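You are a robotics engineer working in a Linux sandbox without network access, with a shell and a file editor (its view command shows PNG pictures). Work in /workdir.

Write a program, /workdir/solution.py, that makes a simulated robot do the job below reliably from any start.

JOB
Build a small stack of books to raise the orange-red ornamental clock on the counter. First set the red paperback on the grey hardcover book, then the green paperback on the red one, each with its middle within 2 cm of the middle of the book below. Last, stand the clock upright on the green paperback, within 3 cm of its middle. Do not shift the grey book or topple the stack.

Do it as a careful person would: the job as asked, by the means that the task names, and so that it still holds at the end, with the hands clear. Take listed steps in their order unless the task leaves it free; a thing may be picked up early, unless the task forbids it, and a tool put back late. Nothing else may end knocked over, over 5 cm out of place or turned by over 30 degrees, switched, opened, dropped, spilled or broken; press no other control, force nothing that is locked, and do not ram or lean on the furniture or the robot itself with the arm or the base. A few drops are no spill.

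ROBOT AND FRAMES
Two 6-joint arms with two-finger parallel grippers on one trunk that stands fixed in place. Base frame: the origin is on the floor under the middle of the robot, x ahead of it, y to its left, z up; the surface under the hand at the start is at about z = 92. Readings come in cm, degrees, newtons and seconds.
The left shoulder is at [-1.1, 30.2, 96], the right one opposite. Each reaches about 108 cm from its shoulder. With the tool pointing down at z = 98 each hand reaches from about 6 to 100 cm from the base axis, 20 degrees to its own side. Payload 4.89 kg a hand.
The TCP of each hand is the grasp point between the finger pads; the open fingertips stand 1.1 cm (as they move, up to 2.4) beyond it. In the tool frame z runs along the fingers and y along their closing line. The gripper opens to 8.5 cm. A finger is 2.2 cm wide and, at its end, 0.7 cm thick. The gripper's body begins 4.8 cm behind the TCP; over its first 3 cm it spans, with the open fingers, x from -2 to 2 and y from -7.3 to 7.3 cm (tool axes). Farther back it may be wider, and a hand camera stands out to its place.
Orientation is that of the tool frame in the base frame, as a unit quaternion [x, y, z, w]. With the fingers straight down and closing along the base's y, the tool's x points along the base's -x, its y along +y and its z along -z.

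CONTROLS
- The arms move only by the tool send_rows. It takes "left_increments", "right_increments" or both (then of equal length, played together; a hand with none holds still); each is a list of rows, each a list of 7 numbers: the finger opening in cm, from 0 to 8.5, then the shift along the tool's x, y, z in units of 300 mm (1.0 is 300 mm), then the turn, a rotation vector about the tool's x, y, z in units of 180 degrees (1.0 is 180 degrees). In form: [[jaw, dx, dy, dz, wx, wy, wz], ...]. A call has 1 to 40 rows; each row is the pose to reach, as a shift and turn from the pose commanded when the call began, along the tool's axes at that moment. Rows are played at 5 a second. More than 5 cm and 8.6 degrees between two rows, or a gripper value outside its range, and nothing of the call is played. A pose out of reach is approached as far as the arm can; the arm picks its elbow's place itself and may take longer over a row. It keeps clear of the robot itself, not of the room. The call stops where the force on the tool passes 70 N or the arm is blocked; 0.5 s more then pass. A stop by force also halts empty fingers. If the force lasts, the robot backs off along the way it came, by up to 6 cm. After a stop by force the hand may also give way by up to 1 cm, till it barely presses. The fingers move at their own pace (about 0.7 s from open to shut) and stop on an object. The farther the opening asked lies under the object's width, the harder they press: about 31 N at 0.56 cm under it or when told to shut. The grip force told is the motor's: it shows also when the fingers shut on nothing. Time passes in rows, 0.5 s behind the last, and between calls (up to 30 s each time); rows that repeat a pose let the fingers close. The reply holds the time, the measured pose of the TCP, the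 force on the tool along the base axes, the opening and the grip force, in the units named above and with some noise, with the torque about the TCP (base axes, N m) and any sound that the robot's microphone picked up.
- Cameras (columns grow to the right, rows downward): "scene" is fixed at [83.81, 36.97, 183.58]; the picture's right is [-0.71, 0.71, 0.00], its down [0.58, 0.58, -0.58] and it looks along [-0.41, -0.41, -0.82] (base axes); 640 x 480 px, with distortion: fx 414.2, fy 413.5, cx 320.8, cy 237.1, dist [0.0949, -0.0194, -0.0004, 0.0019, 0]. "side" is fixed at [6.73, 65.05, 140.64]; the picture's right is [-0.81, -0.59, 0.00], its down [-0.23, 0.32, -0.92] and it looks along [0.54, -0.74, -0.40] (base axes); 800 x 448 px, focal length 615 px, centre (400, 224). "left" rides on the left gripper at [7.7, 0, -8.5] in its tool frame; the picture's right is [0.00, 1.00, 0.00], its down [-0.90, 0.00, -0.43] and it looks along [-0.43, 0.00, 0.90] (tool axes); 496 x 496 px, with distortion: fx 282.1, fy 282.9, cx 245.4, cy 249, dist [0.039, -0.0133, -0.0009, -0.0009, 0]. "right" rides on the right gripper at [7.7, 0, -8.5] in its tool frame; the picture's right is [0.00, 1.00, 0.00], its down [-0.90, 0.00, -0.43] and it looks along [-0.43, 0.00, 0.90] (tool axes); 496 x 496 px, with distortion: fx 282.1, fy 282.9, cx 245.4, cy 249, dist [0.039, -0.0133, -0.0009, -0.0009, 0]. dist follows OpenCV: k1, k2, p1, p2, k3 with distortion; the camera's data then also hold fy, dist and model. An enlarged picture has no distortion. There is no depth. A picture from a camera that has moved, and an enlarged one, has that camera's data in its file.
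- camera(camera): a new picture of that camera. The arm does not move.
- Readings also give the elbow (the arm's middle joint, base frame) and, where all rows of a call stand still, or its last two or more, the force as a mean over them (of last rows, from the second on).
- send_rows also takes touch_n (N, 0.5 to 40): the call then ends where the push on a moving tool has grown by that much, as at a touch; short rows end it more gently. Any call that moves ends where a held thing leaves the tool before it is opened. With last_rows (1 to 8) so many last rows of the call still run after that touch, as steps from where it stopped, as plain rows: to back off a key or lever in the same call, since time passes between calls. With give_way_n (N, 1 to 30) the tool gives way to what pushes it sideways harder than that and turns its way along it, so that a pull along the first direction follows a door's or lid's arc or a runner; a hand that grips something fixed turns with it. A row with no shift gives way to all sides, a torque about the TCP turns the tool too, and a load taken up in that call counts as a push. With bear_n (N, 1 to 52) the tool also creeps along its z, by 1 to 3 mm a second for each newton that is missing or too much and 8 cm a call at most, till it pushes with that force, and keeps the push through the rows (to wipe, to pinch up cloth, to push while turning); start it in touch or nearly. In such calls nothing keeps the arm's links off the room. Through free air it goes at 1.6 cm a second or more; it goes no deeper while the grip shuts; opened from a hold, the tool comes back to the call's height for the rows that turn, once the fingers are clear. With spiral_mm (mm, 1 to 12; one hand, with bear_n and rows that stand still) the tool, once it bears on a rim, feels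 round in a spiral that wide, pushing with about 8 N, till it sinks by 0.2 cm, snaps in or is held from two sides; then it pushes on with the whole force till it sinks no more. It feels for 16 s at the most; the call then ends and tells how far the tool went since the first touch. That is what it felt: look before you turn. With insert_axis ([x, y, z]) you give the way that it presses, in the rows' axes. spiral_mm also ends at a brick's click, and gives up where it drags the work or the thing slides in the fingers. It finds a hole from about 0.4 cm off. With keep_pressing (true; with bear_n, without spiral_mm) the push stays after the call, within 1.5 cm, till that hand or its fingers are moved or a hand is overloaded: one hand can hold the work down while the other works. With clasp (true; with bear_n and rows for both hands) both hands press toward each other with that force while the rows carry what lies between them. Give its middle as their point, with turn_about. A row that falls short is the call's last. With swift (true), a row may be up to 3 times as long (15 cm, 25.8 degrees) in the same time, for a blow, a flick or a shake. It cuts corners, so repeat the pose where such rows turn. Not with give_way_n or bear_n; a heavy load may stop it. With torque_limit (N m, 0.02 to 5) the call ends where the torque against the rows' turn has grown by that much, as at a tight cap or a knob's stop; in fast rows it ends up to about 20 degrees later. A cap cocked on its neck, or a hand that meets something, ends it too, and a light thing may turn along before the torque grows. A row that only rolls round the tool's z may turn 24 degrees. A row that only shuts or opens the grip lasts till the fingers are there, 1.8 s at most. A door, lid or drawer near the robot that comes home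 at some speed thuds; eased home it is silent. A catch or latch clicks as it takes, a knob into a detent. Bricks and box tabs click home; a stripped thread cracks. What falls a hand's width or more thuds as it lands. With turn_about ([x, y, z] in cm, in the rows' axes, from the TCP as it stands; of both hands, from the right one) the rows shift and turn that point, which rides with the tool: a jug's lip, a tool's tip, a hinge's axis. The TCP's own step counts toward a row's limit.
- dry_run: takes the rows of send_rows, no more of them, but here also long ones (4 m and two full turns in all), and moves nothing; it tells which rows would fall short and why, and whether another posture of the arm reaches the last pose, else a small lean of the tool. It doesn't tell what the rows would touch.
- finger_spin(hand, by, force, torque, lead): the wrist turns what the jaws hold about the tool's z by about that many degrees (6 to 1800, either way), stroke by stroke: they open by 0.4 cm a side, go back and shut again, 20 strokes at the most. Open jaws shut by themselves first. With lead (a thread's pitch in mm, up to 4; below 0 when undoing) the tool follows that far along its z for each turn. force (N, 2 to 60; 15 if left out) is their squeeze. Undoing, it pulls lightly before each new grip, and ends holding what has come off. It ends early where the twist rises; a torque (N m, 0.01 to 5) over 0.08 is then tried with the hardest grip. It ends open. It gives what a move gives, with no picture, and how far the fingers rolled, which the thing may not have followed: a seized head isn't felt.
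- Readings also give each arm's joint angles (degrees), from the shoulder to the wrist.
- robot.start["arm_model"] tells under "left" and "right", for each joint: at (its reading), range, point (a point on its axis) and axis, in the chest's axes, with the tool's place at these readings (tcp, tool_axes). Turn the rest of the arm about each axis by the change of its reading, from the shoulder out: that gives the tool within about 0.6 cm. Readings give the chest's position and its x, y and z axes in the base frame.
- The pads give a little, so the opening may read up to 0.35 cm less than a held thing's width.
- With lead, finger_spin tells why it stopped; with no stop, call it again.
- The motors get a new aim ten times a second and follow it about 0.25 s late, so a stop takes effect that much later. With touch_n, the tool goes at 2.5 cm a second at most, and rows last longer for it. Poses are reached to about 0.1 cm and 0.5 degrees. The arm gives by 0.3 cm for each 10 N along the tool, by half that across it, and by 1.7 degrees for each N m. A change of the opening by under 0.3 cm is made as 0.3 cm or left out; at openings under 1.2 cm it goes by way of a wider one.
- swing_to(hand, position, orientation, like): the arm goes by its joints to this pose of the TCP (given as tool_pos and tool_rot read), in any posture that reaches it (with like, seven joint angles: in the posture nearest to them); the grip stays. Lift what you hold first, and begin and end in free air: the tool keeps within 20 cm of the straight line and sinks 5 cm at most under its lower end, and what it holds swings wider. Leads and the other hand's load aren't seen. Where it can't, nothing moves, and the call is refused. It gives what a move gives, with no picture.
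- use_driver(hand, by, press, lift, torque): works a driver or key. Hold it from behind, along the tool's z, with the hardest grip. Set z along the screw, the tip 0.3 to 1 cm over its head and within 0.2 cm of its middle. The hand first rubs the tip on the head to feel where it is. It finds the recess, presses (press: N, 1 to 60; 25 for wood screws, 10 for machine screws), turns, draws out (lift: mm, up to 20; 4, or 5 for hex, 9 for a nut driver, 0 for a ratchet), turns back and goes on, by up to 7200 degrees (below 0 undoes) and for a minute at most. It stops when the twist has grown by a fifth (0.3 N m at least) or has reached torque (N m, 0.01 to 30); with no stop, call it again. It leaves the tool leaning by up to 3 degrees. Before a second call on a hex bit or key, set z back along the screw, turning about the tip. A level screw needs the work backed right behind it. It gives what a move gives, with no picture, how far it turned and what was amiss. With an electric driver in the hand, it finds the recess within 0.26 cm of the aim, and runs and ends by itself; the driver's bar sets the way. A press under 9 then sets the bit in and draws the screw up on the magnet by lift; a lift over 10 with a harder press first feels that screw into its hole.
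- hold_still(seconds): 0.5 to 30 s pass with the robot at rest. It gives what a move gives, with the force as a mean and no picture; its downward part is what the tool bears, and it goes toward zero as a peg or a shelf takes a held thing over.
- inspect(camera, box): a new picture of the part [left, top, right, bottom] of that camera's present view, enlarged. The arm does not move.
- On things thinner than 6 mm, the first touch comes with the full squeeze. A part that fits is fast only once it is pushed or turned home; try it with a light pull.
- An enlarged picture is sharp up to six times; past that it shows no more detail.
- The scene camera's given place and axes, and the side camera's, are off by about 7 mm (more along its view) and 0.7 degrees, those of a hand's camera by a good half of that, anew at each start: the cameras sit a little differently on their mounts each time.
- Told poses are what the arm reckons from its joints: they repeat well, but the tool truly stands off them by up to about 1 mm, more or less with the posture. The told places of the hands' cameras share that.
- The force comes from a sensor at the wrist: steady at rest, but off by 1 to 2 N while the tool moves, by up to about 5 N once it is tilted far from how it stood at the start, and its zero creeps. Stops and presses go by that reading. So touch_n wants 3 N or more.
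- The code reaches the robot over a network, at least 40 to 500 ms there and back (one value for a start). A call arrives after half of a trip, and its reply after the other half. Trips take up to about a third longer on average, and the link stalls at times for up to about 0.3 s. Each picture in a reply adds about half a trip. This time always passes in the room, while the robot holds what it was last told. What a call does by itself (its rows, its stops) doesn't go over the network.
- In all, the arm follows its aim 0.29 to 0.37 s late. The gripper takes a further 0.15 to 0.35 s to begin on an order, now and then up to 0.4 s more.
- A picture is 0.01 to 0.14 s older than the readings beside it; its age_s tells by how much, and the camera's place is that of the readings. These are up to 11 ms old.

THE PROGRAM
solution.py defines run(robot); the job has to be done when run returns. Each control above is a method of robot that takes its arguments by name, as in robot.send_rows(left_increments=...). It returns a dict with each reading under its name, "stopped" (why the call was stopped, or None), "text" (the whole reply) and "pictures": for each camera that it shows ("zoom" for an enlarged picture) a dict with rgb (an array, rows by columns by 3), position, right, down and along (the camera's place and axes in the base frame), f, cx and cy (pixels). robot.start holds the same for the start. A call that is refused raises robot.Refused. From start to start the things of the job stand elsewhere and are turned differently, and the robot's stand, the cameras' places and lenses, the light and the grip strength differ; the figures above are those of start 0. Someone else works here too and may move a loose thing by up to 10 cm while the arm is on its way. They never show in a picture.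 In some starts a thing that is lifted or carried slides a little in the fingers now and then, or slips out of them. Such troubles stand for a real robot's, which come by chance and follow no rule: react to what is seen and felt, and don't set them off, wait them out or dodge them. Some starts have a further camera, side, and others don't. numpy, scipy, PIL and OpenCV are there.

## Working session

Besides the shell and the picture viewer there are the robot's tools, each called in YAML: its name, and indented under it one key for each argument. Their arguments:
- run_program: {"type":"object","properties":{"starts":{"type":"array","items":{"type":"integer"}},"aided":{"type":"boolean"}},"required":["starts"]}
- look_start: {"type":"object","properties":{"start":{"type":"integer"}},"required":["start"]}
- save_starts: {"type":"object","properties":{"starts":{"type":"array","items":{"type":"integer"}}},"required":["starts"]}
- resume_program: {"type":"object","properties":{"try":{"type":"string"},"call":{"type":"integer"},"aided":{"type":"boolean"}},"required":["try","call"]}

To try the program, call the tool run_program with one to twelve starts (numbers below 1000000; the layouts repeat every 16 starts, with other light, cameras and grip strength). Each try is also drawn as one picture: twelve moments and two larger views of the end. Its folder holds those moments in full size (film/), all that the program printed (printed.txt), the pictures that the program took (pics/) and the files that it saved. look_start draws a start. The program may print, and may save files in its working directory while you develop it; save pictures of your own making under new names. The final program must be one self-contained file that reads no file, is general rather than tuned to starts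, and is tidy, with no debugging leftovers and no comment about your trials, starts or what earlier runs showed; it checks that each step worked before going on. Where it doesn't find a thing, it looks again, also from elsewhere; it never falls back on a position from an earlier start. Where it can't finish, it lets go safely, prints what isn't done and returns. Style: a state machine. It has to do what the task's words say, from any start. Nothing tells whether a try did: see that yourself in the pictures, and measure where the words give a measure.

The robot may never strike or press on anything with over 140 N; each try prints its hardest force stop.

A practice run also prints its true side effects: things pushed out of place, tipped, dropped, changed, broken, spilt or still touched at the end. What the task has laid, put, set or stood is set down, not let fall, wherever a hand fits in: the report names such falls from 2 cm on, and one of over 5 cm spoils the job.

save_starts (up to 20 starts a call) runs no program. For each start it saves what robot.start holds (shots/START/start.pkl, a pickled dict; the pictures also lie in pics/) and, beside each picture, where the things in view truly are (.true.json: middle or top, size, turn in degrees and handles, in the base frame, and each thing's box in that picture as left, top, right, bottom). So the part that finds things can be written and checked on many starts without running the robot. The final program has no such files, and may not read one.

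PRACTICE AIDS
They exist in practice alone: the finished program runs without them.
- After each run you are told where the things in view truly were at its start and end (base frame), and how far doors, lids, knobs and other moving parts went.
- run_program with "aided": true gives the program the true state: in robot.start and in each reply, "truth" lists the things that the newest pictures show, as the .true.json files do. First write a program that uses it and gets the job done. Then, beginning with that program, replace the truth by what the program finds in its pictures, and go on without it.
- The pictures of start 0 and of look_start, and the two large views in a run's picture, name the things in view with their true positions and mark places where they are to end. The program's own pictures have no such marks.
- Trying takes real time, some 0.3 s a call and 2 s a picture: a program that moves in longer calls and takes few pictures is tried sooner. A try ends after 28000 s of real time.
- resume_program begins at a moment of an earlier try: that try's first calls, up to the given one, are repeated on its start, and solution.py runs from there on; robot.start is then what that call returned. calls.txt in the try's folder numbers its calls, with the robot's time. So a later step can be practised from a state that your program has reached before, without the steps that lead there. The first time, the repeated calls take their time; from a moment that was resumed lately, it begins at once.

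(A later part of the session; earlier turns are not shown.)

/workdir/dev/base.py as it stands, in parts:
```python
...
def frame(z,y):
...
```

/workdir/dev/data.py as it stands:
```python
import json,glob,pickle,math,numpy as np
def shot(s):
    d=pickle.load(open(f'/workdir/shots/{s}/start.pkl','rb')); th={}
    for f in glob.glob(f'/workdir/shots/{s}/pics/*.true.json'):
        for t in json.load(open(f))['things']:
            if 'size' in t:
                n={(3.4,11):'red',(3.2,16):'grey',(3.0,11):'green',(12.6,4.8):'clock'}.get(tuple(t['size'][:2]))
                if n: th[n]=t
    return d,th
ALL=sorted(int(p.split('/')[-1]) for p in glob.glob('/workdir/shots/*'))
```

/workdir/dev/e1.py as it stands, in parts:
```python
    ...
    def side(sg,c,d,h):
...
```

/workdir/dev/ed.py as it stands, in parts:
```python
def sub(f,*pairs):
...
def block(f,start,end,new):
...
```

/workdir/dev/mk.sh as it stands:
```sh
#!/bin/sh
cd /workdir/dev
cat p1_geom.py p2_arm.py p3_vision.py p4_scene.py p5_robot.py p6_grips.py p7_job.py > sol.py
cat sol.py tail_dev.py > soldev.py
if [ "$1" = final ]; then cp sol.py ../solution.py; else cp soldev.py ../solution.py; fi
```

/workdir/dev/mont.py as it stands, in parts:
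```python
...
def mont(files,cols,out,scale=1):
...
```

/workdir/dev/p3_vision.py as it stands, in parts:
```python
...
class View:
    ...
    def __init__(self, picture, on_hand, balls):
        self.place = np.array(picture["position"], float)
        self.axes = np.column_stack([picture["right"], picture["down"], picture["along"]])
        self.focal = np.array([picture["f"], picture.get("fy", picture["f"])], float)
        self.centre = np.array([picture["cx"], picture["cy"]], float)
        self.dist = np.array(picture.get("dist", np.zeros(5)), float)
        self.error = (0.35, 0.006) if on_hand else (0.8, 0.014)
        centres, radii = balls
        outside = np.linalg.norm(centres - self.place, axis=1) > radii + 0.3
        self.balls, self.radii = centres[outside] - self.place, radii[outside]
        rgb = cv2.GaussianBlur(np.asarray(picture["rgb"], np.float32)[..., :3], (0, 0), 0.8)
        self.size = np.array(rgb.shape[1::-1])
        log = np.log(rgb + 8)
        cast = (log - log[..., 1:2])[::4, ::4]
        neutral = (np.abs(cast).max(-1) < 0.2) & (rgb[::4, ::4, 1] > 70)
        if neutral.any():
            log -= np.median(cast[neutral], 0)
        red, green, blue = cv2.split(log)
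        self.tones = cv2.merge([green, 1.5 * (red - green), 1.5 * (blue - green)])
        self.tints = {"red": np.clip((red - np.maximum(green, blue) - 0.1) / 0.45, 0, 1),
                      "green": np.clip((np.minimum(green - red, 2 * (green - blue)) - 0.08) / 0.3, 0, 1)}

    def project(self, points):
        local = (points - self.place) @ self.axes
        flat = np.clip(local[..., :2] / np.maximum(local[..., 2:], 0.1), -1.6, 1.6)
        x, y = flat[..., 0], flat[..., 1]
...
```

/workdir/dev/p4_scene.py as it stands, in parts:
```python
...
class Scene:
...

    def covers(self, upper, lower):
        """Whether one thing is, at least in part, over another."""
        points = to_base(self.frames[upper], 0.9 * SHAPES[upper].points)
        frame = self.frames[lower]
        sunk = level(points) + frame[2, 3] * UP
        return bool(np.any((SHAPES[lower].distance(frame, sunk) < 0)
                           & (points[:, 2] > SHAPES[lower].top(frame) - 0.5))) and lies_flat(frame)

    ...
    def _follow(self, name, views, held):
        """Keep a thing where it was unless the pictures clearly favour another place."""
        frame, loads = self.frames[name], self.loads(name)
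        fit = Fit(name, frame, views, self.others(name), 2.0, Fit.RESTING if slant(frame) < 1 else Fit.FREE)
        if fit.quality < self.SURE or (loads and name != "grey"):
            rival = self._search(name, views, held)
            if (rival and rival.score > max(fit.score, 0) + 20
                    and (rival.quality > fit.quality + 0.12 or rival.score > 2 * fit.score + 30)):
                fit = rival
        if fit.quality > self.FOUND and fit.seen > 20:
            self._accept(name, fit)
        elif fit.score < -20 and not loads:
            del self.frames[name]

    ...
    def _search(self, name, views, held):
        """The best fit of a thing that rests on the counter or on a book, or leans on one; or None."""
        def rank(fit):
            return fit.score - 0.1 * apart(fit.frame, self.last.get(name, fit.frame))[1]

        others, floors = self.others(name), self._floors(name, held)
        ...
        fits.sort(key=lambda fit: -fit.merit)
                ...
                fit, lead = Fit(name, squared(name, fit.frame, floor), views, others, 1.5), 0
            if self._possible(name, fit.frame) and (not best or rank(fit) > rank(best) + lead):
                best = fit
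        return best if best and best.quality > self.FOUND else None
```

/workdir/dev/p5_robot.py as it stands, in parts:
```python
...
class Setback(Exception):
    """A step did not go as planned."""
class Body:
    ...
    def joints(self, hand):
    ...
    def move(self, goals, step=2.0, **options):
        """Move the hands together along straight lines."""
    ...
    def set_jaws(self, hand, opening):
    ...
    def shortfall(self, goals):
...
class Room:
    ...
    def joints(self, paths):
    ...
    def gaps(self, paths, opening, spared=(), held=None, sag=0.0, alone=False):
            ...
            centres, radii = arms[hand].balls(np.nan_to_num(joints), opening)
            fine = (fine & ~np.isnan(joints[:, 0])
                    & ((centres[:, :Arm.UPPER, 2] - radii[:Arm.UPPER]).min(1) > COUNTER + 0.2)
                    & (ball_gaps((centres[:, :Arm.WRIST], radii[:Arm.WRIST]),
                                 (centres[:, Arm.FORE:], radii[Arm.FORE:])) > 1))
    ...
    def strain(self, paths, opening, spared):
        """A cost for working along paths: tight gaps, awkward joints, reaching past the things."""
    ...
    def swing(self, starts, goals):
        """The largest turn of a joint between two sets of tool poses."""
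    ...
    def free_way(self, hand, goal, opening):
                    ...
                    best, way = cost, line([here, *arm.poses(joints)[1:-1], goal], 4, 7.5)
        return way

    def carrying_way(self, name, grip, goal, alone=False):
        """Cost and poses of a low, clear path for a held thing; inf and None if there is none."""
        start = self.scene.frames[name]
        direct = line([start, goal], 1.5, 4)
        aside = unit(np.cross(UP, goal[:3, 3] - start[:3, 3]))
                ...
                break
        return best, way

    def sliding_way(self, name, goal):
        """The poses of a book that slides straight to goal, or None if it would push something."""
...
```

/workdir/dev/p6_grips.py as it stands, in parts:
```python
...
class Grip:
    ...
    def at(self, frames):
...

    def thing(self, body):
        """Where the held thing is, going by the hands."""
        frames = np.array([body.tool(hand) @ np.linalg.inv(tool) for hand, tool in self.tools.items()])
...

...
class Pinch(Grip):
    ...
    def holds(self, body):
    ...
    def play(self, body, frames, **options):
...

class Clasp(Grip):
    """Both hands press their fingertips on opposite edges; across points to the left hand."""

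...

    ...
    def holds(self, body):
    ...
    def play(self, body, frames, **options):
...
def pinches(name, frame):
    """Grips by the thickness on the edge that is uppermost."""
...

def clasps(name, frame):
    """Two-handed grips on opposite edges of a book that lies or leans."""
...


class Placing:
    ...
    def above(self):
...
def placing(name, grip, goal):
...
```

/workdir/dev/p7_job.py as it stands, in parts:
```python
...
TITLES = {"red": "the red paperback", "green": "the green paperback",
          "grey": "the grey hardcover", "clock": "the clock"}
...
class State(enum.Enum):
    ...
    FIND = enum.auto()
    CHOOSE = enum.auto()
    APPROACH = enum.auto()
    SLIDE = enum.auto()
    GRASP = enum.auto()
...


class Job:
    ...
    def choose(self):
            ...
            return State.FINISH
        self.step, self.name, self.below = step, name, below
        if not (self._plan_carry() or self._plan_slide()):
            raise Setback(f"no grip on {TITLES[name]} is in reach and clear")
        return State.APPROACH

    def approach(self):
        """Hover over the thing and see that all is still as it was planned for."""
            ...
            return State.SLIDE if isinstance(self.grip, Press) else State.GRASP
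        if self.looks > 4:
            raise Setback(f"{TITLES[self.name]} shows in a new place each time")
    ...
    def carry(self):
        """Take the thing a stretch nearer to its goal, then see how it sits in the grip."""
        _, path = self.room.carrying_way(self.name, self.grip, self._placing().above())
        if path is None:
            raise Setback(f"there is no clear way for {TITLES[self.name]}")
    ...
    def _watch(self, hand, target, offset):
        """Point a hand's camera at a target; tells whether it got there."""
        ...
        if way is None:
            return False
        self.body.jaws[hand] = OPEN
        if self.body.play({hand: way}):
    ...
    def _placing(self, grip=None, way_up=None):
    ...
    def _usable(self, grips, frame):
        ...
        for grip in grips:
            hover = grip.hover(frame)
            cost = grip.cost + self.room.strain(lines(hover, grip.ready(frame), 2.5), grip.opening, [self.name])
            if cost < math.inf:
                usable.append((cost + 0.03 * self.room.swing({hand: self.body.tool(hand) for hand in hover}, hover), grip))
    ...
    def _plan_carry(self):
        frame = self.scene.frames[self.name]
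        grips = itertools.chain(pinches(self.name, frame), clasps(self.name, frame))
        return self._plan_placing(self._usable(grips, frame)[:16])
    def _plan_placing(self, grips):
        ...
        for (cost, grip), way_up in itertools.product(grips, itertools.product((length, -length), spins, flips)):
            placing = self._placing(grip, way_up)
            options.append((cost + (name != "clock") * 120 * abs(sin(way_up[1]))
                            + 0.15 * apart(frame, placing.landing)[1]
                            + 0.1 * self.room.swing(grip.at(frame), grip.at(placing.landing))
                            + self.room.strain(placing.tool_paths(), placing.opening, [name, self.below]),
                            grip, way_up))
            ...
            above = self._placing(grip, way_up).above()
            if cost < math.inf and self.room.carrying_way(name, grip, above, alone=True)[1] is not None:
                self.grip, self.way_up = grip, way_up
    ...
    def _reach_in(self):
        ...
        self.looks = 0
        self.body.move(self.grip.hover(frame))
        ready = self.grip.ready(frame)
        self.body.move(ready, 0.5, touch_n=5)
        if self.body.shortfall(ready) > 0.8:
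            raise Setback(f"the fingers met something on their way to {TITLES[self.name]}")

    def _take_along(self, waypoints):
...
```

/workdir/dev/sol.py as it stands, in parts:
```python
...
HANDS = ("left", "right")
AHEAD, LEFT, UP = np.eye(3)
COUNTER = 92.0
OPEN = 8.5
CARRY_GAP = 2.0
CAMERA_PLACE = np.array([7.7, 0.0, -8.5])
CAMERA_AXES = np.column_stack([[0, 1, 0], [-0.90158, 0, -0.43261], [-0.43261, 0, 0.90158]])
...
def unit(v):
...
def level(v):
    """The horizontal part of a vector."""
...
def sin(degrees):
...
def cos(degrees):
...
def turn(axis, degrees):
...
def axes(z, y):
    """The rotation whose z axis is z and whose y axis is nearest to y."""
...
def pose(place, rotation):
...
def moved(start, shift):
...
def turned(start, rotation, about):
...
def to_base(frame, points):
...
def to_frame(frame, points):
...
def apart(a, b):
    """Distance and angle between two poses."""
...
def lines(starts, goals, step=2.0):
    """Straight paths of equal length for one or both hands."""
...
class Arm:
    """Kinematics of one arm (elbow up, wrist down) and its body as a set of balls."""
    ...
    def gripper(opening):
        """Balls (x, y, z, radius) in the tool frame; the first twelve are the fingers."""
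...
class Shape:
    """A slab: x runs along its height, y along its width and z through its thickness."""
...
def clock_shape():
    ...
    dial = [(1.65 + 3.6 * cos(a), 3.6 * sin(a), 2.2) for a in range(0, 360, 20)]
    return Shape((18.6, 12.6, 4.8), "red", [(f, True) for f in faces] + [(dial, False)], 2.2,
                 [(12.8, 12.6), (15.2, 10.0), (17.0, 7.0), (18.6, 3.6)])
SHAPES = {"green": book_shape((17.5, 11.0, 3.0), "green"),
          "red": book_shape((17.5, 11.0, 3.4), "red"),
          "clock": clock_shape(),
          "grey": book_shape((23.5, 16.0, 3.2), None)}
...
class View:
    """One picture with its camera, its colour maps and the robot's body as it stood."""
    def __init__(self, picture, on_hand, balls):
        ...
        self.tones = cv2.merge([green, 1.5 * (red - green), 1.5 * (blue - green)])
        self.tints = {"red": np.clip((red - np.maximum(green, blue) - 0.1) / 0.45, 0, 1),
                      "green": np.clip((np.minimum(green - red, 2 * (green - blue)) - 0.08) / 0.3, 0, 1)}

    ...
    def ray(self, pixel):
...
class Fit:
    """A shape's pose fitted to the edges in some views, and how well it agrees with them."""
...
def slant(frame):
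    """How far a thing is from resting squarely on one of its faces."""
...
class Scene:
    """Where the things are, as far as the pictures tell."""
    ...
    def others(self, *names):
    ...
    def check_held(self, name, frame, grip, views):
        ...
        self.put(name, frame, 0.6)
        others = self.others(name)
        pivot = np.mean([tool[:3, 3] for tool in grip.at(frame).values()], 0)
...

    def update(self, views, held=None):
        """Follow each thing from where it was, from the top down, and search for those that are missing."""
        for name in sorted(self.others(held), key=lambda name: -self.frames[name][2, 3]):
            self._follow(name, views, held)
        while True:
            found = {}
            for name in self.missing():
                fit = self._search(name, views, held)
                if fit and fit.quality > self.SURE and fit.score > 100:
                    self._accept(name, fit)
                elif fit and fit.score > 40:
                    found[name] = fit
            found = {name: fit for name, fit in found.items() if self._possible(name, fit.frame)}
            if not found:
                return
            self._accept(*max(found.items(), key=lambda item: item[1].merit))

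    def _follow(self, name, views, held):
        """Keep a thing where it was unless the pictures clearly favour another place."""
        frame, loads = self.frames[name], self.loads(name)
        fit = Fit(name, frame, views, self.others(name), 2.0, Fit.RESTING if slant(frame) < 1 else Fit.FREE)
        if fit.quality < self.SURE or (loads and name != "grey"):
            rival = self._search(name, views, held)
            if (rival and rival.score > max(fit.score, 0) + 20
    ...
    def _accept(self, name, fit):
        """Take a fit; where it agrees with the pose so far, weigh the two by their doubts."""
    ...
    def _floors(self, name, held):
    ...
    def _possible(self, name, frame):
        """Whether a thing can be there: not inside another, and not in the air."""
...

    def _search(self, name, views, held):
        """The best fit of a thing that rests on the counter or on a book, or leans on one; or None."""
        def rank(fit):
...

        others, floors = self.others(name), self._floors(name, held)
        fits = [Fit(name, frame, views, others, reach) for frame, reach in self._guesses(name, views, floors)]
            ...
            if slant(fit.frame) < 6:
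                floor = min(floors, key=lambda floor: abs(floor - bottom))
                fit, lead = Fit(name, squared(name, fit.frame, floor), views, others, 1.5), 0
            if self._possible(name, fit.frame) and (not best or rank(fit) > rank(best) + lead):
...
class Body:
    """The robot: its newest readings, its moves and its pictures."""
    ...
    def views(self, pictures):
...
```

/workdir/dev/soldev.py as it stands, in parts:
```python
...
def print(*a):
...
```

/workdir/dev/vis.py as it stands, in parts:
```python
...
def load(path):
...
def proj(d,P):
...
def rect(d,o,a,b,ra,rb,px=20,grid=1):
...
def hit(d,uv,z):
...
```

View /tmp/a.png

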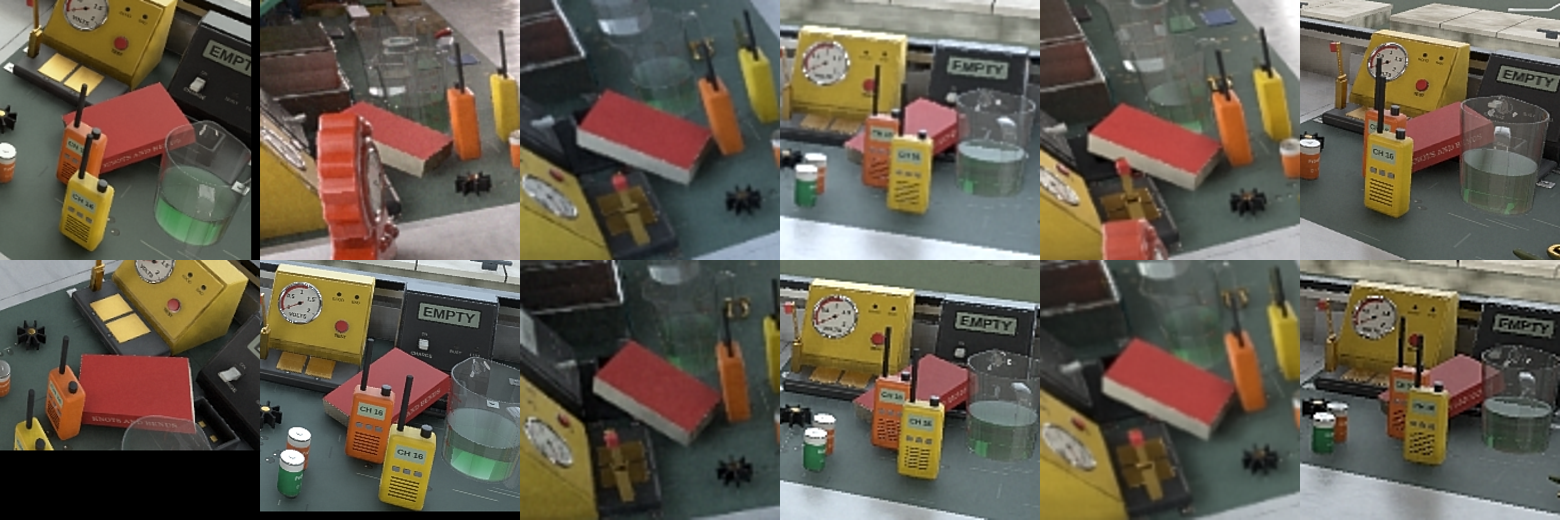

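```bash
cd /workdir/dev && cat > t7.py <<'E'
import vis,mont,numpy as np
from PIL import Image
ims=[]
for n in ('012','015'):
    d=vis.load(f'/workdir/runs/008_start6/pics/{n}_right.png'); print(d['position'])
    c=vis.proj(d,[67,-101,85]); im=Image.fromarray(d['rgb']).crop((int(c[0]-100),int(c[1]-100),int(c[0]+100),int(c[1]+100))).resize((800,800),Image.BICUBIC)
    print(int(c[0]-100),int(c[1]-100))
    ims.append(Image.fromarray((255*(np.array(im)/255.)**0.55).astype(np.uint8)))
mont.mont(ims,2,'/tmp/a.png')
E
python3 t7.py
```

```text
[ 57.93 -76.13 112.09]
185 129
[ 67.98 -84.08 117.97]
174 113
```

View /tmp/a.png

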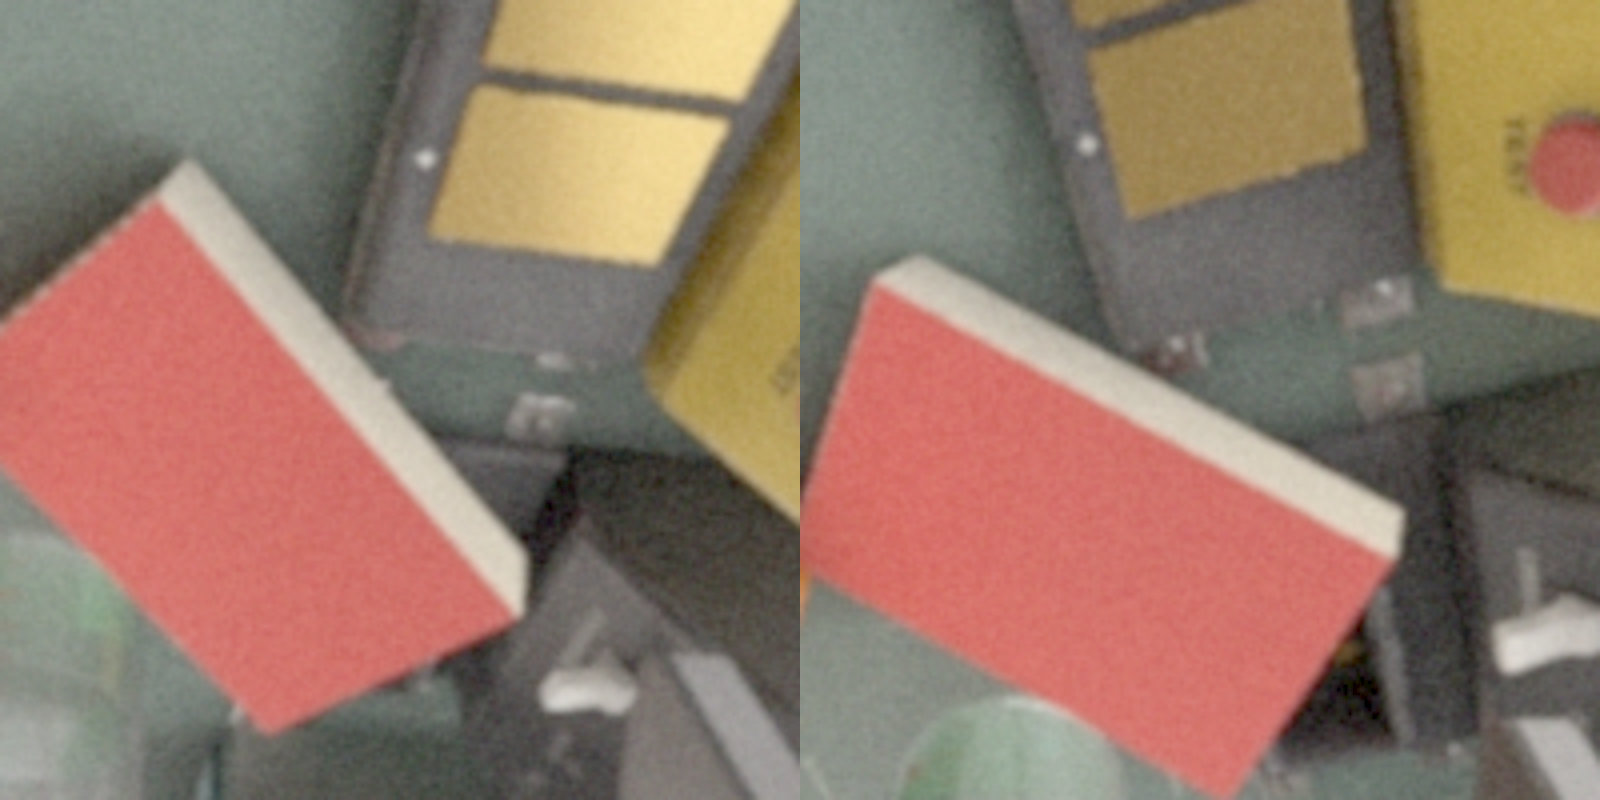

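```bash
cd /workdir/dev && cat > t7.py <<'E'
import vis,mont,numpy as np
from sol import *
A=vis.load('/workdir/runs/008_start6/pics/012_right.png'); B=vis.load('/workdir/runs/008_start6/pics/015_right.png')
def tri(*obs):
    M=np.zeros((3,3)); b=np.zeros(3)
    for d,uv in obs:
        v=vis.ray(d,uv); P=np.eye(3)-np.outer(v,v); M+=P; b+=P@d['position']
    return np.linalg.solve(M,b).round(1)
a=lambda x,y:(A,(185+x/4-.5,129+y/4-.5)); b=lambda x,y:(B,(174+(x-800)/4-.5,113+y/4-.5))
print('book top low fe',tri(a(160,200),b(875,287)),'bottom',tri(a(188,160),b(922,255)))
print('book top hi fe',tri(a(522,615),b(1400,557)),'bottom',tri(a(528,553),b(1405,510)),'spine hi',tri(a(270,735),b(1238,805)))
print('plate',tri(a(430,237),b(1128,218)),tri(a(655,267),b(1368,152)),'dot',tri(a(425,158),b(1087,143)))
print('tray corner',tri(a(355,335),b(1120,355)),tri(a(645,355),b(1425,270)))
print('screws',tri(a(543,413),b(1388,385)))
print('cradle rim',tri(a(567,458),b(1440,420)), vis.hit(A,a(440,445)[1],86.3).round(1),vis.hit(B,b(1290,445)[1],86.3).round(1))
print('switch',tri(a(590,690),b(1555,635)),'dock corner',tri(a(580,520),b(1470,470)))
print('tester corner',tri(a(665,405),b(1445,287)))
# contact arm tip in 005 / 012 / 008
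C=vis.load('/workdir/runs/008_start6/pics/005_right.png')
print('arm tip',tri((C,(429,199)),(A,(1463-992,88))),'arm foot',tri((C,(383,184)),(A,(1378-992,75))))
E
python3 t7.py
```

```text
book top low fe [ 58.2 -94.4  84.9] bottom [ 59.1 -94.9  81.7]
book top hi fe [  71.6 -105.    90.1] bottom [  72.4 -105.4   87.1] spine hi [  64.7 -114.3   89.9]
plate [ 66.1 -94.6  84.7] [ 73.2 -94.9  84.3] dot [ 65.5 -92.4  84.2]
tray corner [ 64.8 -98.8  84.5] [ 74.7 -99.   83.5]
screws [  73.3 -103.8   81.6]
cradle rim [  74.8 -105.4   82.2] [  68.1 -101.4   86.3] [  69.3 -102.5   86.3]
switch [  76.  -109.9   89.5] dock corner [  75.1 -106.1   84.6]
tester corner [ 74.6 -98.6  86.3]
arm tip [ 69.9 -79.7  96.1] arm foot [ 69.2 -81.6  88. ]
```

```bash
cd /workdir/dev && cat > t8.py <<'E'
import vis,mont,numpy as np
from PIL import Image
ims=[]
for n in ('008','012','015','022'):
    d=vis.load(f'/workdir/runs/008_start6/pics/{n}_right.png')
    im=vis.rect(d,[0,0,82.2],[1,0,0],[0,1,0],(43,60),(-111,-94),px=24,grid=1); ims.append(im)
mont.mont(ims,4,'/tmp/a.png')
E
python3 t8.py
```

```text
(no output)
```

View /tmp/a.png

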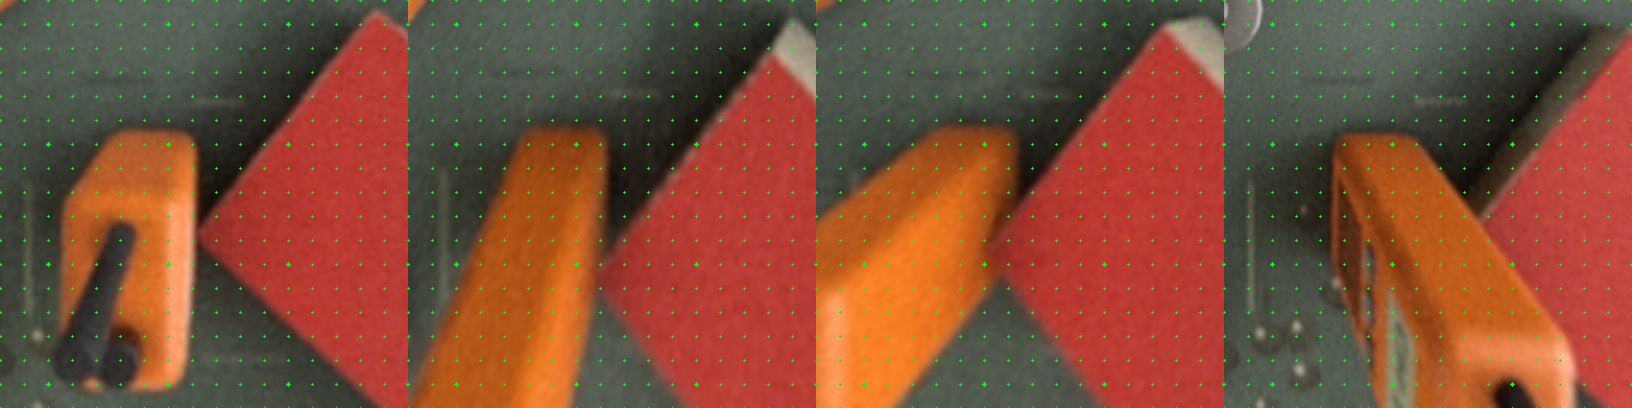

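```bash
cd /workdir/dev && cat ed.py && cp -r /workdir/dev /workdir/dev_019 && python3 - <<'E'
from ed import *
sub('p3_vision.py',
('''        self.tints = {"red": np.clip((red - np.maximum(green, blue) - 0.1) / 0.45, 0, 1),
''','''        warmth = red - np.maximum(green, blue) - 0.1
        self.tints = {"orange": np.clip(warmth / 0.45, 0, 1),
                      "red": np.clip((warmth - 1.5 * np.maximum(green - blue - 0.2, 0)) / 0.45, 0, 1),
'''),
('''Shape((18.6, 12.6, 4.8), "red",''','''Shape((18.6, 12.6, 4.8), "orange",'''))
block('p4_scene.py','    def update(self, views, held=None):','    def _follow(','''    def update(self, views, held=None):
        """Follow each thing from where it was, from the top down, and search for those that are missing."""
        for name in sorted(self.others(held), key=lambda name: -self.frames[name][2, 3]):
            self._follow(name, views, held)
        while self._find(views, held) or self._find(views, held, LOWER_TOPS):
            pass

    def _find(self, views, held, floors=None):
        """Take the missing things that show beyond doubt, or else the likeliest; tells whether there were any."""
        found, missing = {}, self.missing()
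        for name in missing:
            fit = self._search(name, views, floors or self._floors(name, held))
            if fit and fit.quality > self.SURE and fit.score > 100:
                self._accept(name, fit)
            elif fit and fit.score > 40:
                found[name] = fit
        found = {name: fit for name, fit in found.items() if self._possible(name, fit.frame)}
        if found:
            self._accept(*max(found.items(), key=lambda item: item[1].merit))
        return self.missing() != missing

''')
sub('p4_scene.py',
('rival = self._search(name, views, held)','rival = self._search(name, views, self._floors(name, held))'),
('''    def _search(self, name, views, held):
        """The best fit of a thing that rests on the counter or on a book, or leans on one; or None."""''',
'''    def _search(self, name, views, floors):
        """The best fit of a thing that rests or leans on a top at one of these heights, or None."""'''),
('others, floors = self.others(name), self._floors(name, held)','others = self.others(name)'),
('''                floor = min(floors, key=lambda floor: abs(floor - bottom))
''','''                floor = bottom if max(floors) < COUNTER else min(floors, key=lambda floor: abs(floor - bottom))
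'''))
sub('p1_geom.py',('COUNTER = 92.0\n','COUNTER = 92.0\nLOWER_TOPS = (COUNTER - 4, COUNTER - 8, COUNTER - 12)\n'))
E
./mk.sh; cat > t_start.py <<'E'
from sol import *
from data import *
import sys,time
def startviews(d,drop=()):
    class R: start=d
    b=Body(R); return b.views({k:v for k,v in d['pictures'].items() if k not in drop})
if __name__=='__main__':
  drop=('side',) if 'noside' in sys.argv else ()
  acc={}; a0=Scene._accept
  def a(s,n,f): acc[n]=f; a0(s,n,f)
  Scene._accept=a
  for s in [int(x) for x in sys.argv[1:] if x.isdigit()] or ALL:
    d,th=shot(s); sc=Scene(); t=time.time(); sc.update(startviews(d,drop)); out=[]
    for n in SHAPES:
        if n not in sc.frames: out.append(n+' MISSING'); continue
        e=sc.frames[n][:3,3]-th[n]['centre']; f=acc[n]
        if np.abs(e).max()>1.0 or slant(f.frame)>1: out.append(f'{n} e{e.round(1)} s{slant(f.frame):.0f} q{f.quality:.2f}/{f.seen:.0f} d{f.doubt:.1f}')
    print(s,f'{time.time()-t:.0f}s',*out,flush=True)
E
python3 t_start.py 6 22 38 54 70 86
```

```text
def sub(f,*pairs):
    s=open(f).read()
    for a,b in pairs:
        assert s.count(a)==1,(f,a,s.count(a))
        s=s.replace(a,b)
    open(f,'w').write(s)
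def block(f,start,end,new):
    s=open(f).read(); assert s.count(start)==1,(start,s.count(start)); i=s.index(start); j=s.index(end,i+1) if end else len(s)
    open(f,'w').write(s[:i]+new+s[j:])
6 7s red MISSING clock e[-1.2 -0.2  0. ] s0 q0.74/219 d1.1
22 13s red e[1.8 2.4 2.5] s22 q0.73/161 d6.1
38 13s red e[6.7 0.1 0.2] s20 q0.64/174 d3.9 grey e[ 0.3  1.4 -0. ] s0 q0.72/384 d0.9
54 3s red e[1.5 0.  1.1] s31 q0.66/166 d2.9
70 4s red e[-0.7  1.   2.7] s20 q0.73/160 d5.7
86 3s red e[ 1.  -0.1  3. ] s22 q0.71/160 d6.8
```

```bash
cd /workdir/dev && cat > t9.py <<'E'
from replay import *
import time
from t_start import startviews
d,th=shot(6); V0=startviews(d); base=Scene(); base.update(V0)
R=turn(UP,142)@turn(LEFT,19); T=pose([62.2,-104.3,86.4],R)
for n in ('005','008','012','015','019','022'):
    p=vis.load(f'/workdir/runs/008_start6/pics/{n}_right.png')
    Rr=Rotation.from_matrix(np.column_stack([p['right'],p['down'],p['along']])@CAMERA_AXES.T).as_matrix(); tool=pose(p['position']-Rr@CAMERA_PLACE,Rr)
    g=Arm.gripper(8.5); v=View(p,True,(to_base(tool,g[:,:3]),g[:,3]))
    for label,views in (('all',[V0[0],v,V0[3]]),('own',[v])):
        sc=Scene(); sc.frames=dict(base.frames); sc.doubts=dict(base.doubts); t=time.time()
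        for fl in ((COUNTER,),LOWER_TOPS):
            f=sc._search('red',views,fl)
            if f: 
                e=to_frame(T,f.frame[:3,3]); nrm=f.frame[:3,2]*np.sign(f.frame[2,2])@R
                print(n,label,fl[0],f.frame[:3,3].round(1),'local',e.round(1),'normal',np.degrees(nrm[:2]).round(0),'yaw %.0f'%(math.degrees(math.atan2(f.frame[1,0],f.frame[0,0]))%180),'up',np.sign(f.frame[2,2]),'q%.2f/%.0f d%.1f'%(f.quality,f.seen,f.doubt),'%.1fs'%(time.time()-t))
E
python3 t9.py
```

```text
005 all 92.0 [  60.9 -103.4   88.1] local [0.9 0.1 2.2] normal [2. 0.] yaw 142 up -1.0 q0.79/184 d0.9 0.6s
005 all 88.0 [  60.9 -103.4   88.1] local [0.9 0.1 2.2] normal [2. 0.] yaw 142 up -1.0 q0.79/184 d0.9 2.0s
005 own 92.0 [  60.9 -103.3   88.2] local [1.  0.  2.2] normal [2. 1.] yaw 142 up -1.0 q0.84/95 d0.9 0.2s
005 own 88.0 [  60.9 -103.3   88.2] local [1.  0.  2.2] normal [2. 1.] yaw 142 up -1.0 q0.84/95 d0.9 0.5s
008 all 92.0 [  61.1 -103.9   87.7] local [0.7 0.3 1.6] normal [0. 2.] yaw 142 up -1.0 q0.60/183 d1.5 0.6s
008 all 88.0 [  61.2 -103.9   87.5] local [0.6 0.3 1.4] normal [1. 0.] yaw 142 up -1.0 q0.81/183 d0.8 1.9s
008 own 92.0 [  61.2 -103.9   87.6] local [0.6 0.3 1.4] normal [-1.  0.] yaw 142 up -1.0 q0.89/61 d0.7 0.2s
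008 own 88.0 [  61.2 -103.9   87.6] local [0.6 0.3 1.4] normal [-1.  0.] yaw 142 up -1.0 q0.89/61 d0.7 0.5s
012 all 88.0 [  61.6 -103.6   87. ] local [ 0.7 -0.2  0.8] normal [1. 1.] yaw 142 up -1.0 q0.84/216 d0.6 2.0s
012 own 92.0 [  61.2 -101.4   90.9] local [ 1.  -1.7  5.1] normal [  3. -56.] yaw 144 up 1.0 q0.68/79 d1.4 0.2s
012 own 88.0 [  61.6 -103.4   86.9] local [ 0.8 -0.4  0.8] normal [0. 1.] yaw 142 up -1.0 q0.95/95 d0.6 0.6s
015 all 88.0 [  62.  -103.7   87.2] local [ 0.2 -0.4  0.9] normal [1. 1.] yaw 142 up 1.0 q0.80/187 d0.8 2.0s
015 own 88.0 [  62.  -103.5   87.1] local [ 0.3 -0.5  0.9] normal [-1.  1.] yaw 141 up -1.0 q0.93/82 d0.6 0.6s
019 all 88.0 [  60.7 -104.8   87.3] local [0.5 1.3 1.2] normal [ 1. -0.] yaw 141 up -1.0 q0.76/181 d1.2 2.2s
019 own 92.0 [  58.6 -105.4   89.1] local [1.2 3.1 3.2] normal [-3.  7.] yaw 143 up 1.0 q0.68/82 d1.4 0.2s
019 own 88.0 [  60.9 -105.3   87.3] local [0.1 1.6 1. ] normal [-1. 21.] yaw 142 up 1.0 q0.71/96 d1.2 0.5s
022 all 88.0 [  61.2 -104.1   86.8] local [0.7 0.4 0.7] normal [1. 0.] yaw 142 up -1.0 q0.77/196 d0.7 2.0s
022 own 88.0 [  61.1 -104.    86.8] local [0.9 0.4 0.7] normal [ 0. -0.] yaw 142 up -1.0 q0.77/73 d0.9 0.6s
```

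```bash
cd /workdir/dev && python3 - <<'E'
from ed import *
sub('p3_vision.py',
('''                      "green": np.clip((np.minimum(green - red, 2 * (green - blue)) - 0.08) / 0.3, 0, 1)}
''','''                      "green": np.clip((np.minimum(green - red, 2 * (green - blue)) - 0.08) / 0.3, 0, 1)}
        chroma = np.abs(np.exp(red) - np.exp(green)) + 1
        share = 1.1 * chroma / cv2.dilate(chroma, np.ones((7, 7)))
        self.tints = {name: np.minimum(tint, share) for name, tint in self.tints.items()}
'''))
E
./mk.sh; python3 t9.py | grep all; (cd ../dev_019 && python3 bench.py 14 019_start12 019_start13 019_start18 019_start23 019_start25 > /tmp/b_old.txt) & python3 bench.py 14 019_start12 019_start13 019_start18 019_start23 019_start25 | cut -c1-220; wait; grep looks /tmp/b_old.txt
```

```text
005 all 92.0 [  61.5 -103.9   86.8] local [0.7 0.1 0.6] normal [-0. -1.] yaw 142 up -1.0 q0.87/203 d0.7 0.6s
005 all 88.0 [  61.5 -103.9   86.8] local [0.6 0.1 0.6] normal [-0. -1.] yaw 142 up 1.0 q0.84/191 d0.8 2.2s
008 all 92.0 [  61.4 -104.3   87. ] local [0.4 0.5 0.8] normal [ 0. 19.] yaw 142 up -1.0 q0.77/171 d0.9 0.7s
008 all 88.0 [  61.6 -104.1   86.6] local [0.5 0.2 0.4] normal [-0. -1.] yaw 142 up 1.0 q0.83/167 d0.8 2.3s
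012 all 92.0 [  61.8 -103.9   86.5] local [ 0.5 -0.1  0.3] normal [-0. -0.] yaw 142 up -1.0 q0.87/211 d0.6 0.7s
012 all 88.0 [  61.8 -103.9   86.5] local [ 0.5 -0.1  0.3] normal [-0. -0.] yaw 142 up -1.0 q0.87/211 d0.6 2.4s
015 all 92.0 [  62.  -103.8   86.6] local [ 0.4 -0.3  0.4] normal [-0. -0.] yaw 142 up -1.0 q0.87/199 d0.7 0.7s
015 all 88.0 [  62.  -103.8   86.6] local [ 0.3 -0.3  0.4] normal [-0. -0.] yaw 142 up 1.0 q0.84/187 d0.7 2.4s
019 all 88.0 [  61.2 -104.5   86.7] local [0.5 0.7 0.5] normal [-0. -1.] yaw 141 up 1.0 q0.74/170 d1.1 2.2s
022 all 88.0 [  61.6 -104.2   86.4] local [0.5 0.3 0.2] normal [-1. -1.] yaw 142 up -1.0 q0.81/191 d0.7 2.2s
019_start12 looks 14 bad 0 rms 0.32 42.1s
019_start13 looks 14 bad 0 rms 0.43 46.6s
  019_start18 10 held=clock: grey  e[-1.3 -0.  -0. ] stay (46.7 -4.0 93.6) s0 q0.83/399 sc271 d0.5
019_start18 looks 14 bad 1 rms 0.61 66.0s
019_start23 looks 14 bad 0 rms 0.41 47.0s
  019_start25 7 held=green: red  e[ 4.6 -0.7 -0. ] stay (46.8 4.6 96.9) s0 q0.86/61 sc51 d2.4 near (46.7 4.6 96.9) s0 q0.86/61 sc51 d2.4
  019_start25 8 held=green: red  e[ 4.6 -0.7 -0. ] stay (51.9 5.1 96.9) s0 q0.35/8 sc0 d25.8 best (46.8 4.6 96.9) s0 q0.83/33 sc29 d3.2 near (45.7 6.7 96.9) s0 q0.62/70 sc22 d3.0
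019_start25 looks 14 bad 2 rms 0.56 29.1s
019_start12 looks 14 bad 0 rms 0.35 38.8s
019_start13 looks 14 bad 0 rms 0.43 46.2s
019_start18 looks 14 bad 1 rms 0.60 68.6s
019_start23 looks 14 bad 0 rms 0.44 44.0s
019_start25 looks 14 bad 2 rms 0.58 31.2s
```

```bash
cd /workdir/dev && python3 - <<'E'
from ed import *
# scene
sub('p4_scene.py',
('''    def covers(self, upper, lower):''','''    def awry(self, name):
        """Whether a thing leans, or lies lower than the counter."""
        return slant(self.frames[name]) > 5 or SHAPES[name].bottom(self.frames[name]) < COUNTER - 2

    def ground(self, points):
        """The height of the top under some points: the counter's, but lower round a thing that lies lower."""
        heights = np.full(points.shape[:-1], COUNTER)
        for name, frame in self.frames.items():
            bottom = SHAPES[name].bottom(frame)
            if bottom < COUNTER - 2:
                heights[np.linalg.norm(level(points - frame[:3, 3]), axis=-1) < 35] = bottom
        return heights

    def covers(self, upper, lower):'''),
('''        if fit.quality < self.SURE or (loads and name != "grey"):
            rival = self._search(name, views, self._floors(name, held))
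''','''        if fit.quality < self.SURE or (loads and name != "grey") or self.awry(name):
            lower = SHAPES[name].bottom(frame) < COUNTER - 2
            rival = self._search(name, views, LOWER_TOPS if lower else self._floors(name, held))
'''),
('''            if self._possible(name, fit.frame) and (not best or rank(fit) > rank(best) + lead):
                best = fit
''','''            else:
                tilted = (Fit(name, fit.frame @ pose(np.zeros(3), turn(axis, 18)), views, others, 2.0, Fit.FREE)
                          for axis in (AHEAD, -AHEAD, LEFT, -LEFT))
                fit = max([fit, *tilted], key=rank)
            if self._possible(name, fit.frame) and (not best or rank(fit) > rank(best) + lead):
                best = fit
'''))
sub('p5_robot.py',
('''            fine = (fine & ~np.isnan(joints[:, 0])
                    & ((centres[:, :Arm.UPPER, 2] - radii[:Arm.UPPER]).min(1) > COUNTER + 0.2)
''','''            heights = centres[..., 2] - radii - self.scene.ground(centres)
            fine = (fine & ~np.isnan(joints[:, 0]) & (heights[:, :Arm.UPPER].min(1) > 0.2)
'''),
('''    def carrying_way(self, name, grip, goal, alone=False):
        """Cost and poses of a low, clear path for a held thing; inf and None if there is none."""
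        start = self.scene.frames[name]
''','''    def carrying_way(self, name, grip, start, goal, alone=False):
        """The poses of a low, clear path for a held thing, or None."""
'''),
('''        return best, way

    def sliding_way''','''        return way

    def sliding_way'''))
sub('p6_grips.py',
('''    def thing(self, body):
        """Where the held thing is''','''    def stations(self, frame):
        """The hands' poses from hovering to being ready to close."""
        return [self.hover(frame), self.ready(frame)]

    def taken(self, frame):
        """Where a thing that is at frame will be once the grip has closed."""
        return frame

    def thing(self, body):
        """Where the held thing is'''),
('''class Clasp(Grip):''','''class Scoop(Pinch):
    """A pinch on a leaning book: one finger gets under an edge and tips the book up between the two."""

    SLOPE, UNDER, DRAW = 42.0, 1.0, 2.5

    def __init__(self, hand, tool, half, outward, upward, lift, cost):
        """outward and upward are in the book's frame; lift is the way out of its place."""
        super().__init__({hand: tool}, UP, 2 * half[2], OPEN, cost)
        self.hand, self.tool, self.outward, self.upward, self.lift = hand, tool, outward, upward, lift
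        self.edge, self.hinge = (half * (sign * outward - upward) for sign in (1, -1))

    def _tipping(self, frame, share, under=0.0):
        """The poses of the book and of the open hand when that share of the tipping is done."""
        axis = np.cross(self.outward, self.upward)
        book = frame @ turned(np.eye(4), turn(axis, share * self.SLOPE), self.hinge)
        tool = moved(self.tool, ((1 - share) * (OPEN - self.width) / 2 - under) * self.upward)
        return book, book @ turned(tool, turn(axis, (1 - share) * self.SLOPE), self.edge)

    def ready(self, frame):
        return {self.hand: self._tipping(frame, 0, self.UNDER)[1]}

    def hover(self, frame):
        return self.stations(frame)[0]

    def stations(self, frame):
        ready = self.ready(frame)[self.hand]
        before = moved(ready, -4.5 * ready[:3, 2])
        return [{self.hand: tool} for tool in (moved(before, self.lift), before, ready)]

    def _drawn(self, frame):
        return moved(frame, self.DRAW * unit(level(frame[:3, :3] @ self.outward)))

    def taken(self, frame):
        return moved(self._tipping(self._drawn(frame), 1)[0], self.lift)

    def close(self, body, frame):
        """Draw the book off what may stand behind it, tip it up, pinch it and lift it out."""
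        drawn = self._drawn(frame)
        body.move({self.hand: self._tipping(frame, 0)[1]}, 0.4)
        body.set_jaws(self.hand, 0.0)
        body.move({self.hand: self._tipping(drawn, 0.1)[1]}, 0.4)
        body.set_jaws(self.hand, OPEN)
        body.play({self.hand: [self._tipping(drawn, share)[1] for share in np.linspace(0.1, 1, 14)]})
        super().close(body, self._tipping(drawn, 1)[0])
        if self.holds(body):
            body.move(self.at(self.taken(frame)), 1.5)


class Clasp(Grip):'''),
('''def clasps(name, frame):''','''def scoops(name, frame):
    """Grips on the sloping edges of a leaning book; off the counter it is lifted clear of the clutter."""
    half, upward = SHAPES[name].half, UP * np.sign(frame[2, 2])
    if name == "clock" or not 0.7 < abs(frame[2, 2]) < cos(12):
        return
    rise = 18 if SHAPES[name].bottom(frame) < COUNTER - 2 else 4
    for hand, outward, lean, flip, shift, retreat in itertools.product(
            HANDS, (AHEAD, -AHEAD, LEFT, -LEFT), (0, 10, -10, 20, -20), (1, -1), range(-4, 5), (0.1, 0.35, 0.6)):
        place = outward * (np.abs(outward) @ half - 1.8) + shift * np.cross(UP, outward)
        tool = pose(place, axes(turn(UP, lean) @ -outward, flip * UP))
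        back = frame[:3, :3] @ (upward * sin(Scoop.SLOPE) - tool[:3, 2] * cos(Scoop.SLOPE))
        lift = rise * (UP + retreat * unit(level(back)))
        yield Scoop(hand, tool, half, outward, upward, lift, 10 + 0.4 * abs(lean) + 4 * abs(shift) + 20 * retreat)


def clasps(name, frame):'''))
sub('p7_job.py',
('''    CHOOSE = enum.auto()
''','''    CHOOSE = enum.auto()
    EXAMINE = enum.auto()
'''),
('''        self.step, self.name, self.below = step, name, below
''','''        self.step, self.name, self.below = step, name, below
        if self.scene.awry(name) and self.looks < 2:
            return State.EXAMINE
'''),
('''    def approach(self):''','''    def examine(self):
        """Look at a thing that lies awry from close by, each time from another side."""
        target = self.scene.frames[self.name][:3, 3]
        hand = "left" if target[1] > 0 else "right"
        self.looks += 1
        toward = turn(UP, 35 * (-1) ** self.looks) @ unit(level(self.body.arms[hand].base - target))
        any(self._watch(hand, target, far * toward + 36 * UP) for far in (16, 24, 32))
        return State.LOOK

    def approach(self):'''),
('if self.looks > 4:','if self.looks > 6:'),
('''        _, path = self.room.carrying_way(self.name, self.grip, self._placing().above())
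''','''        path = self.room.carrying_way(self.name, self.grip, self.scene.frames[self.name], self._placing().above())
'''),
('''            hover = grip.hover(frame)
            cost = grip.cost + self.room.strain(lines(hover, grip.ready(frame), 2.5), grip.opening, [self.name])
''','''            stations = grip.stations(frame) + [grip.at(grip.taken(frame))]
            hover, paths = stations[0], [lines(a, b, 2.5) for a, b in zip(stations, stations[1:])]
            path = {hand: np.concatenate([[hover[hand]]] + [part[hand] for part in paths]) for hand in hover}
            cost = grip.cost + self.room.strain(path, grip.opening, [self.name])
'''),
('grips = itertools.chain(pinches(self.name, frame), clasps(self.name, frame))','grips = [grip for kind in (pinches, clasps, scoops) for grip in kind(self.name, frame)]'),
('''            placing = self._placing(grip, way_up)
            options.append((cost + (name != "clock") * 120 * abs(sin(way_up[1]))
                            + 0.15 * apart(frame, placing.landing)[1]
                            + 0.1 * self.room.swing(grip.at(frame), grip.at(placing.landing))
''','''            placing, start = self._placing(grip, way_up), grip.taken(frame)
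            options.append((cost + (name != "clock") * 120 * abs(sin(way_up[1]))
                            + 0.15 * apart(start, placing.landing)[1]
                            + 0.1 * self.room.swing(grip.at(start), grip.at(placing.landing))
'''),
('self.room.carrying_way(name, grip, above, alone=True)[1] is not None','self.room.carrying_way(name, grip, grip.taken(frame), above, True) is not None'),
('''        self.body.move(self.grip.hover(frame))
        ready = self.grip.ready(frame)
        self.body.move(ready, 0.5, touch_n=5)
        if self.body.shortfall(ready) > 0.8:
            raise Setback(f"the fingers met something on their way to {TITLES[self.name]}")
''','''        hover, *stations = self.grip.stations(frame)
        self.body.move(hover)
        for station in stations:
            self.body.move(station, 0.5, touch_n=5)
            if self.body.shortfall(station) > 0.8:
                raise Setback(f"the fingers met something on their way to {TITLES[self.name]}")
'''))
sub('mock.py',("    return F\nBody","    if 'red' in th and th['red']['centre'][2]<90: F['red']=pose(th['red']['centre'],turn(UP,142)@turn(LEFT,19)@turn(AHEAD,180))\n    return F\nBody"))
E
./mk.sh; python3 mock.py 6
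```

```text
  plan 3.0s red grey Scoop ['right'] cost 20.0 (0, -1) [-0.62 -0.79 -0.  ] land [ 0.   -0.82 -0.57]
CARRY: there is no clear way for the red paperback
  plan 2.8s red grey Pinch ['right'] cost 0.0 (0, -1) [-0.29 -0.72 -0.63] land [ 0.   -0.82 -0.57]
  plan 0.3s green red Clasp ['left', 'right'] cost 4.009137594713567 (0, 1) [-0.02 -0.5  -0.87] [ 0.01  0.34 -0.94] land [ 0.   -0.5  -0.87] [-0.    0.34 -0.94]
APPROACH: there is no clear way for the hands
  plan 0.4s green red Clasp ['left', 'right'] cost 4.009137594713567 (0, 1) [-0.02 -0.5  -0.87] [ 0.01  0.34 -0.94] land [ 0.   -0.5  -0.87] [-0.    0.34 -0.94]
APPROACH: there is no clear way for the hands
  plan 0.4s green red Clasp ['left', 'right'] cost 4.009137594713567 (0, 1) [-0.02 -0.5  -0.87] [ 0.01  0.34 -0.94] land [ 0.   -0.5  -0.87] [-0.    0.34 -0.94]
APPROACH: there is no clear way for the hands
  plan 0.4s green red Clasp ['left', 'right'] cost 4.009137594713567 (0, 1) [-0.02 -0.5  -0.87] [ 0.01  0.34 -0.94] land [ 0.   -0.5  -0.87] [-0.    0.34 -0.94]
APPROACH: there is no clear way for the hands
  plan 0.4s green red Clasp ['left', 'right'] cost 4.009137594713567 (0, 1) [-0.02 -0.5  -0.87] [ 0.01  0.34 -0.94] land [ 0.   -0.5  -0.87] [-0.    0.34 -0.94]
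APPROACH: there is no clear way for the hands
  plan 0.4s green red Clasp ['left', 'right'] cost 4.009137594713567 (0, 1) [-0.02 -0.5  -0.87] [ 0.01  0.34 -0.94] land [ 0.   -0.5  -0.87] [-0.    0.34 -0.94]
APPROACH: there is no clear way for the hands
  plan 0.4s green red Clasp ['left', 'right'] cost 4.009137594713567 (0, 1) [-0.02 -0.5  -0.87] [ 0.01  0.34 -0.94] land [ 0.   -0.5  -0.87] [-0.    0.34 -0.94]
APPROACH: there is no clear way for the hands
  plan 0.4s green red Clasp ['left', 'right'] cost 4.009137594713567 (0, 1) [-0.02 -0.5  -0.87] [ 0.01  0.34 -0.94] land [ 0.   -0.5  -0.87] [-0.    0.34 -0.94]
APPROACH: there is no clear way for the hands
  plan 0.4s green red Clasp ['left', 'right'] cost 4.009137594713567 (0, 1) [-0.02 -0.5  -0.87] [ 0.01  0.34 -0.94] land [ 0.   -0.5  -0.87] [-0.    0.34 -0.94]
APPROACH: there is no clear way for the hands
  plan 0.4s green red Clasp ['left', 'right'] cost 4.009137594713567 (0, 1) [-0.02 -0.5  -0.87] [ 0.01  0.34 -0.94] land [ 0.   -0.5  -0.87] [-0.    0.34 -0.94]
APPROACH: there is no clear way for the hands
  plan 0.4s green red Clasp ['left', 'right'] cost 4.009137594713567 (0, 1) [-0.02 -0.5  -0.87] [ 0.01  0.34 -0.94] land [ 0.   -0.5  -0.87] [-0.    0.34 -0.94]
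APPROACH: there is no clear way for the hands
done: the red paperback is on the grey hardcover, 0.0 cm from its middle
not done: the green paperback is not on the middle of the red paperback
not done: the clock is not on the middle of the green paperback
6 rows 454 calls 33 22.1s
```

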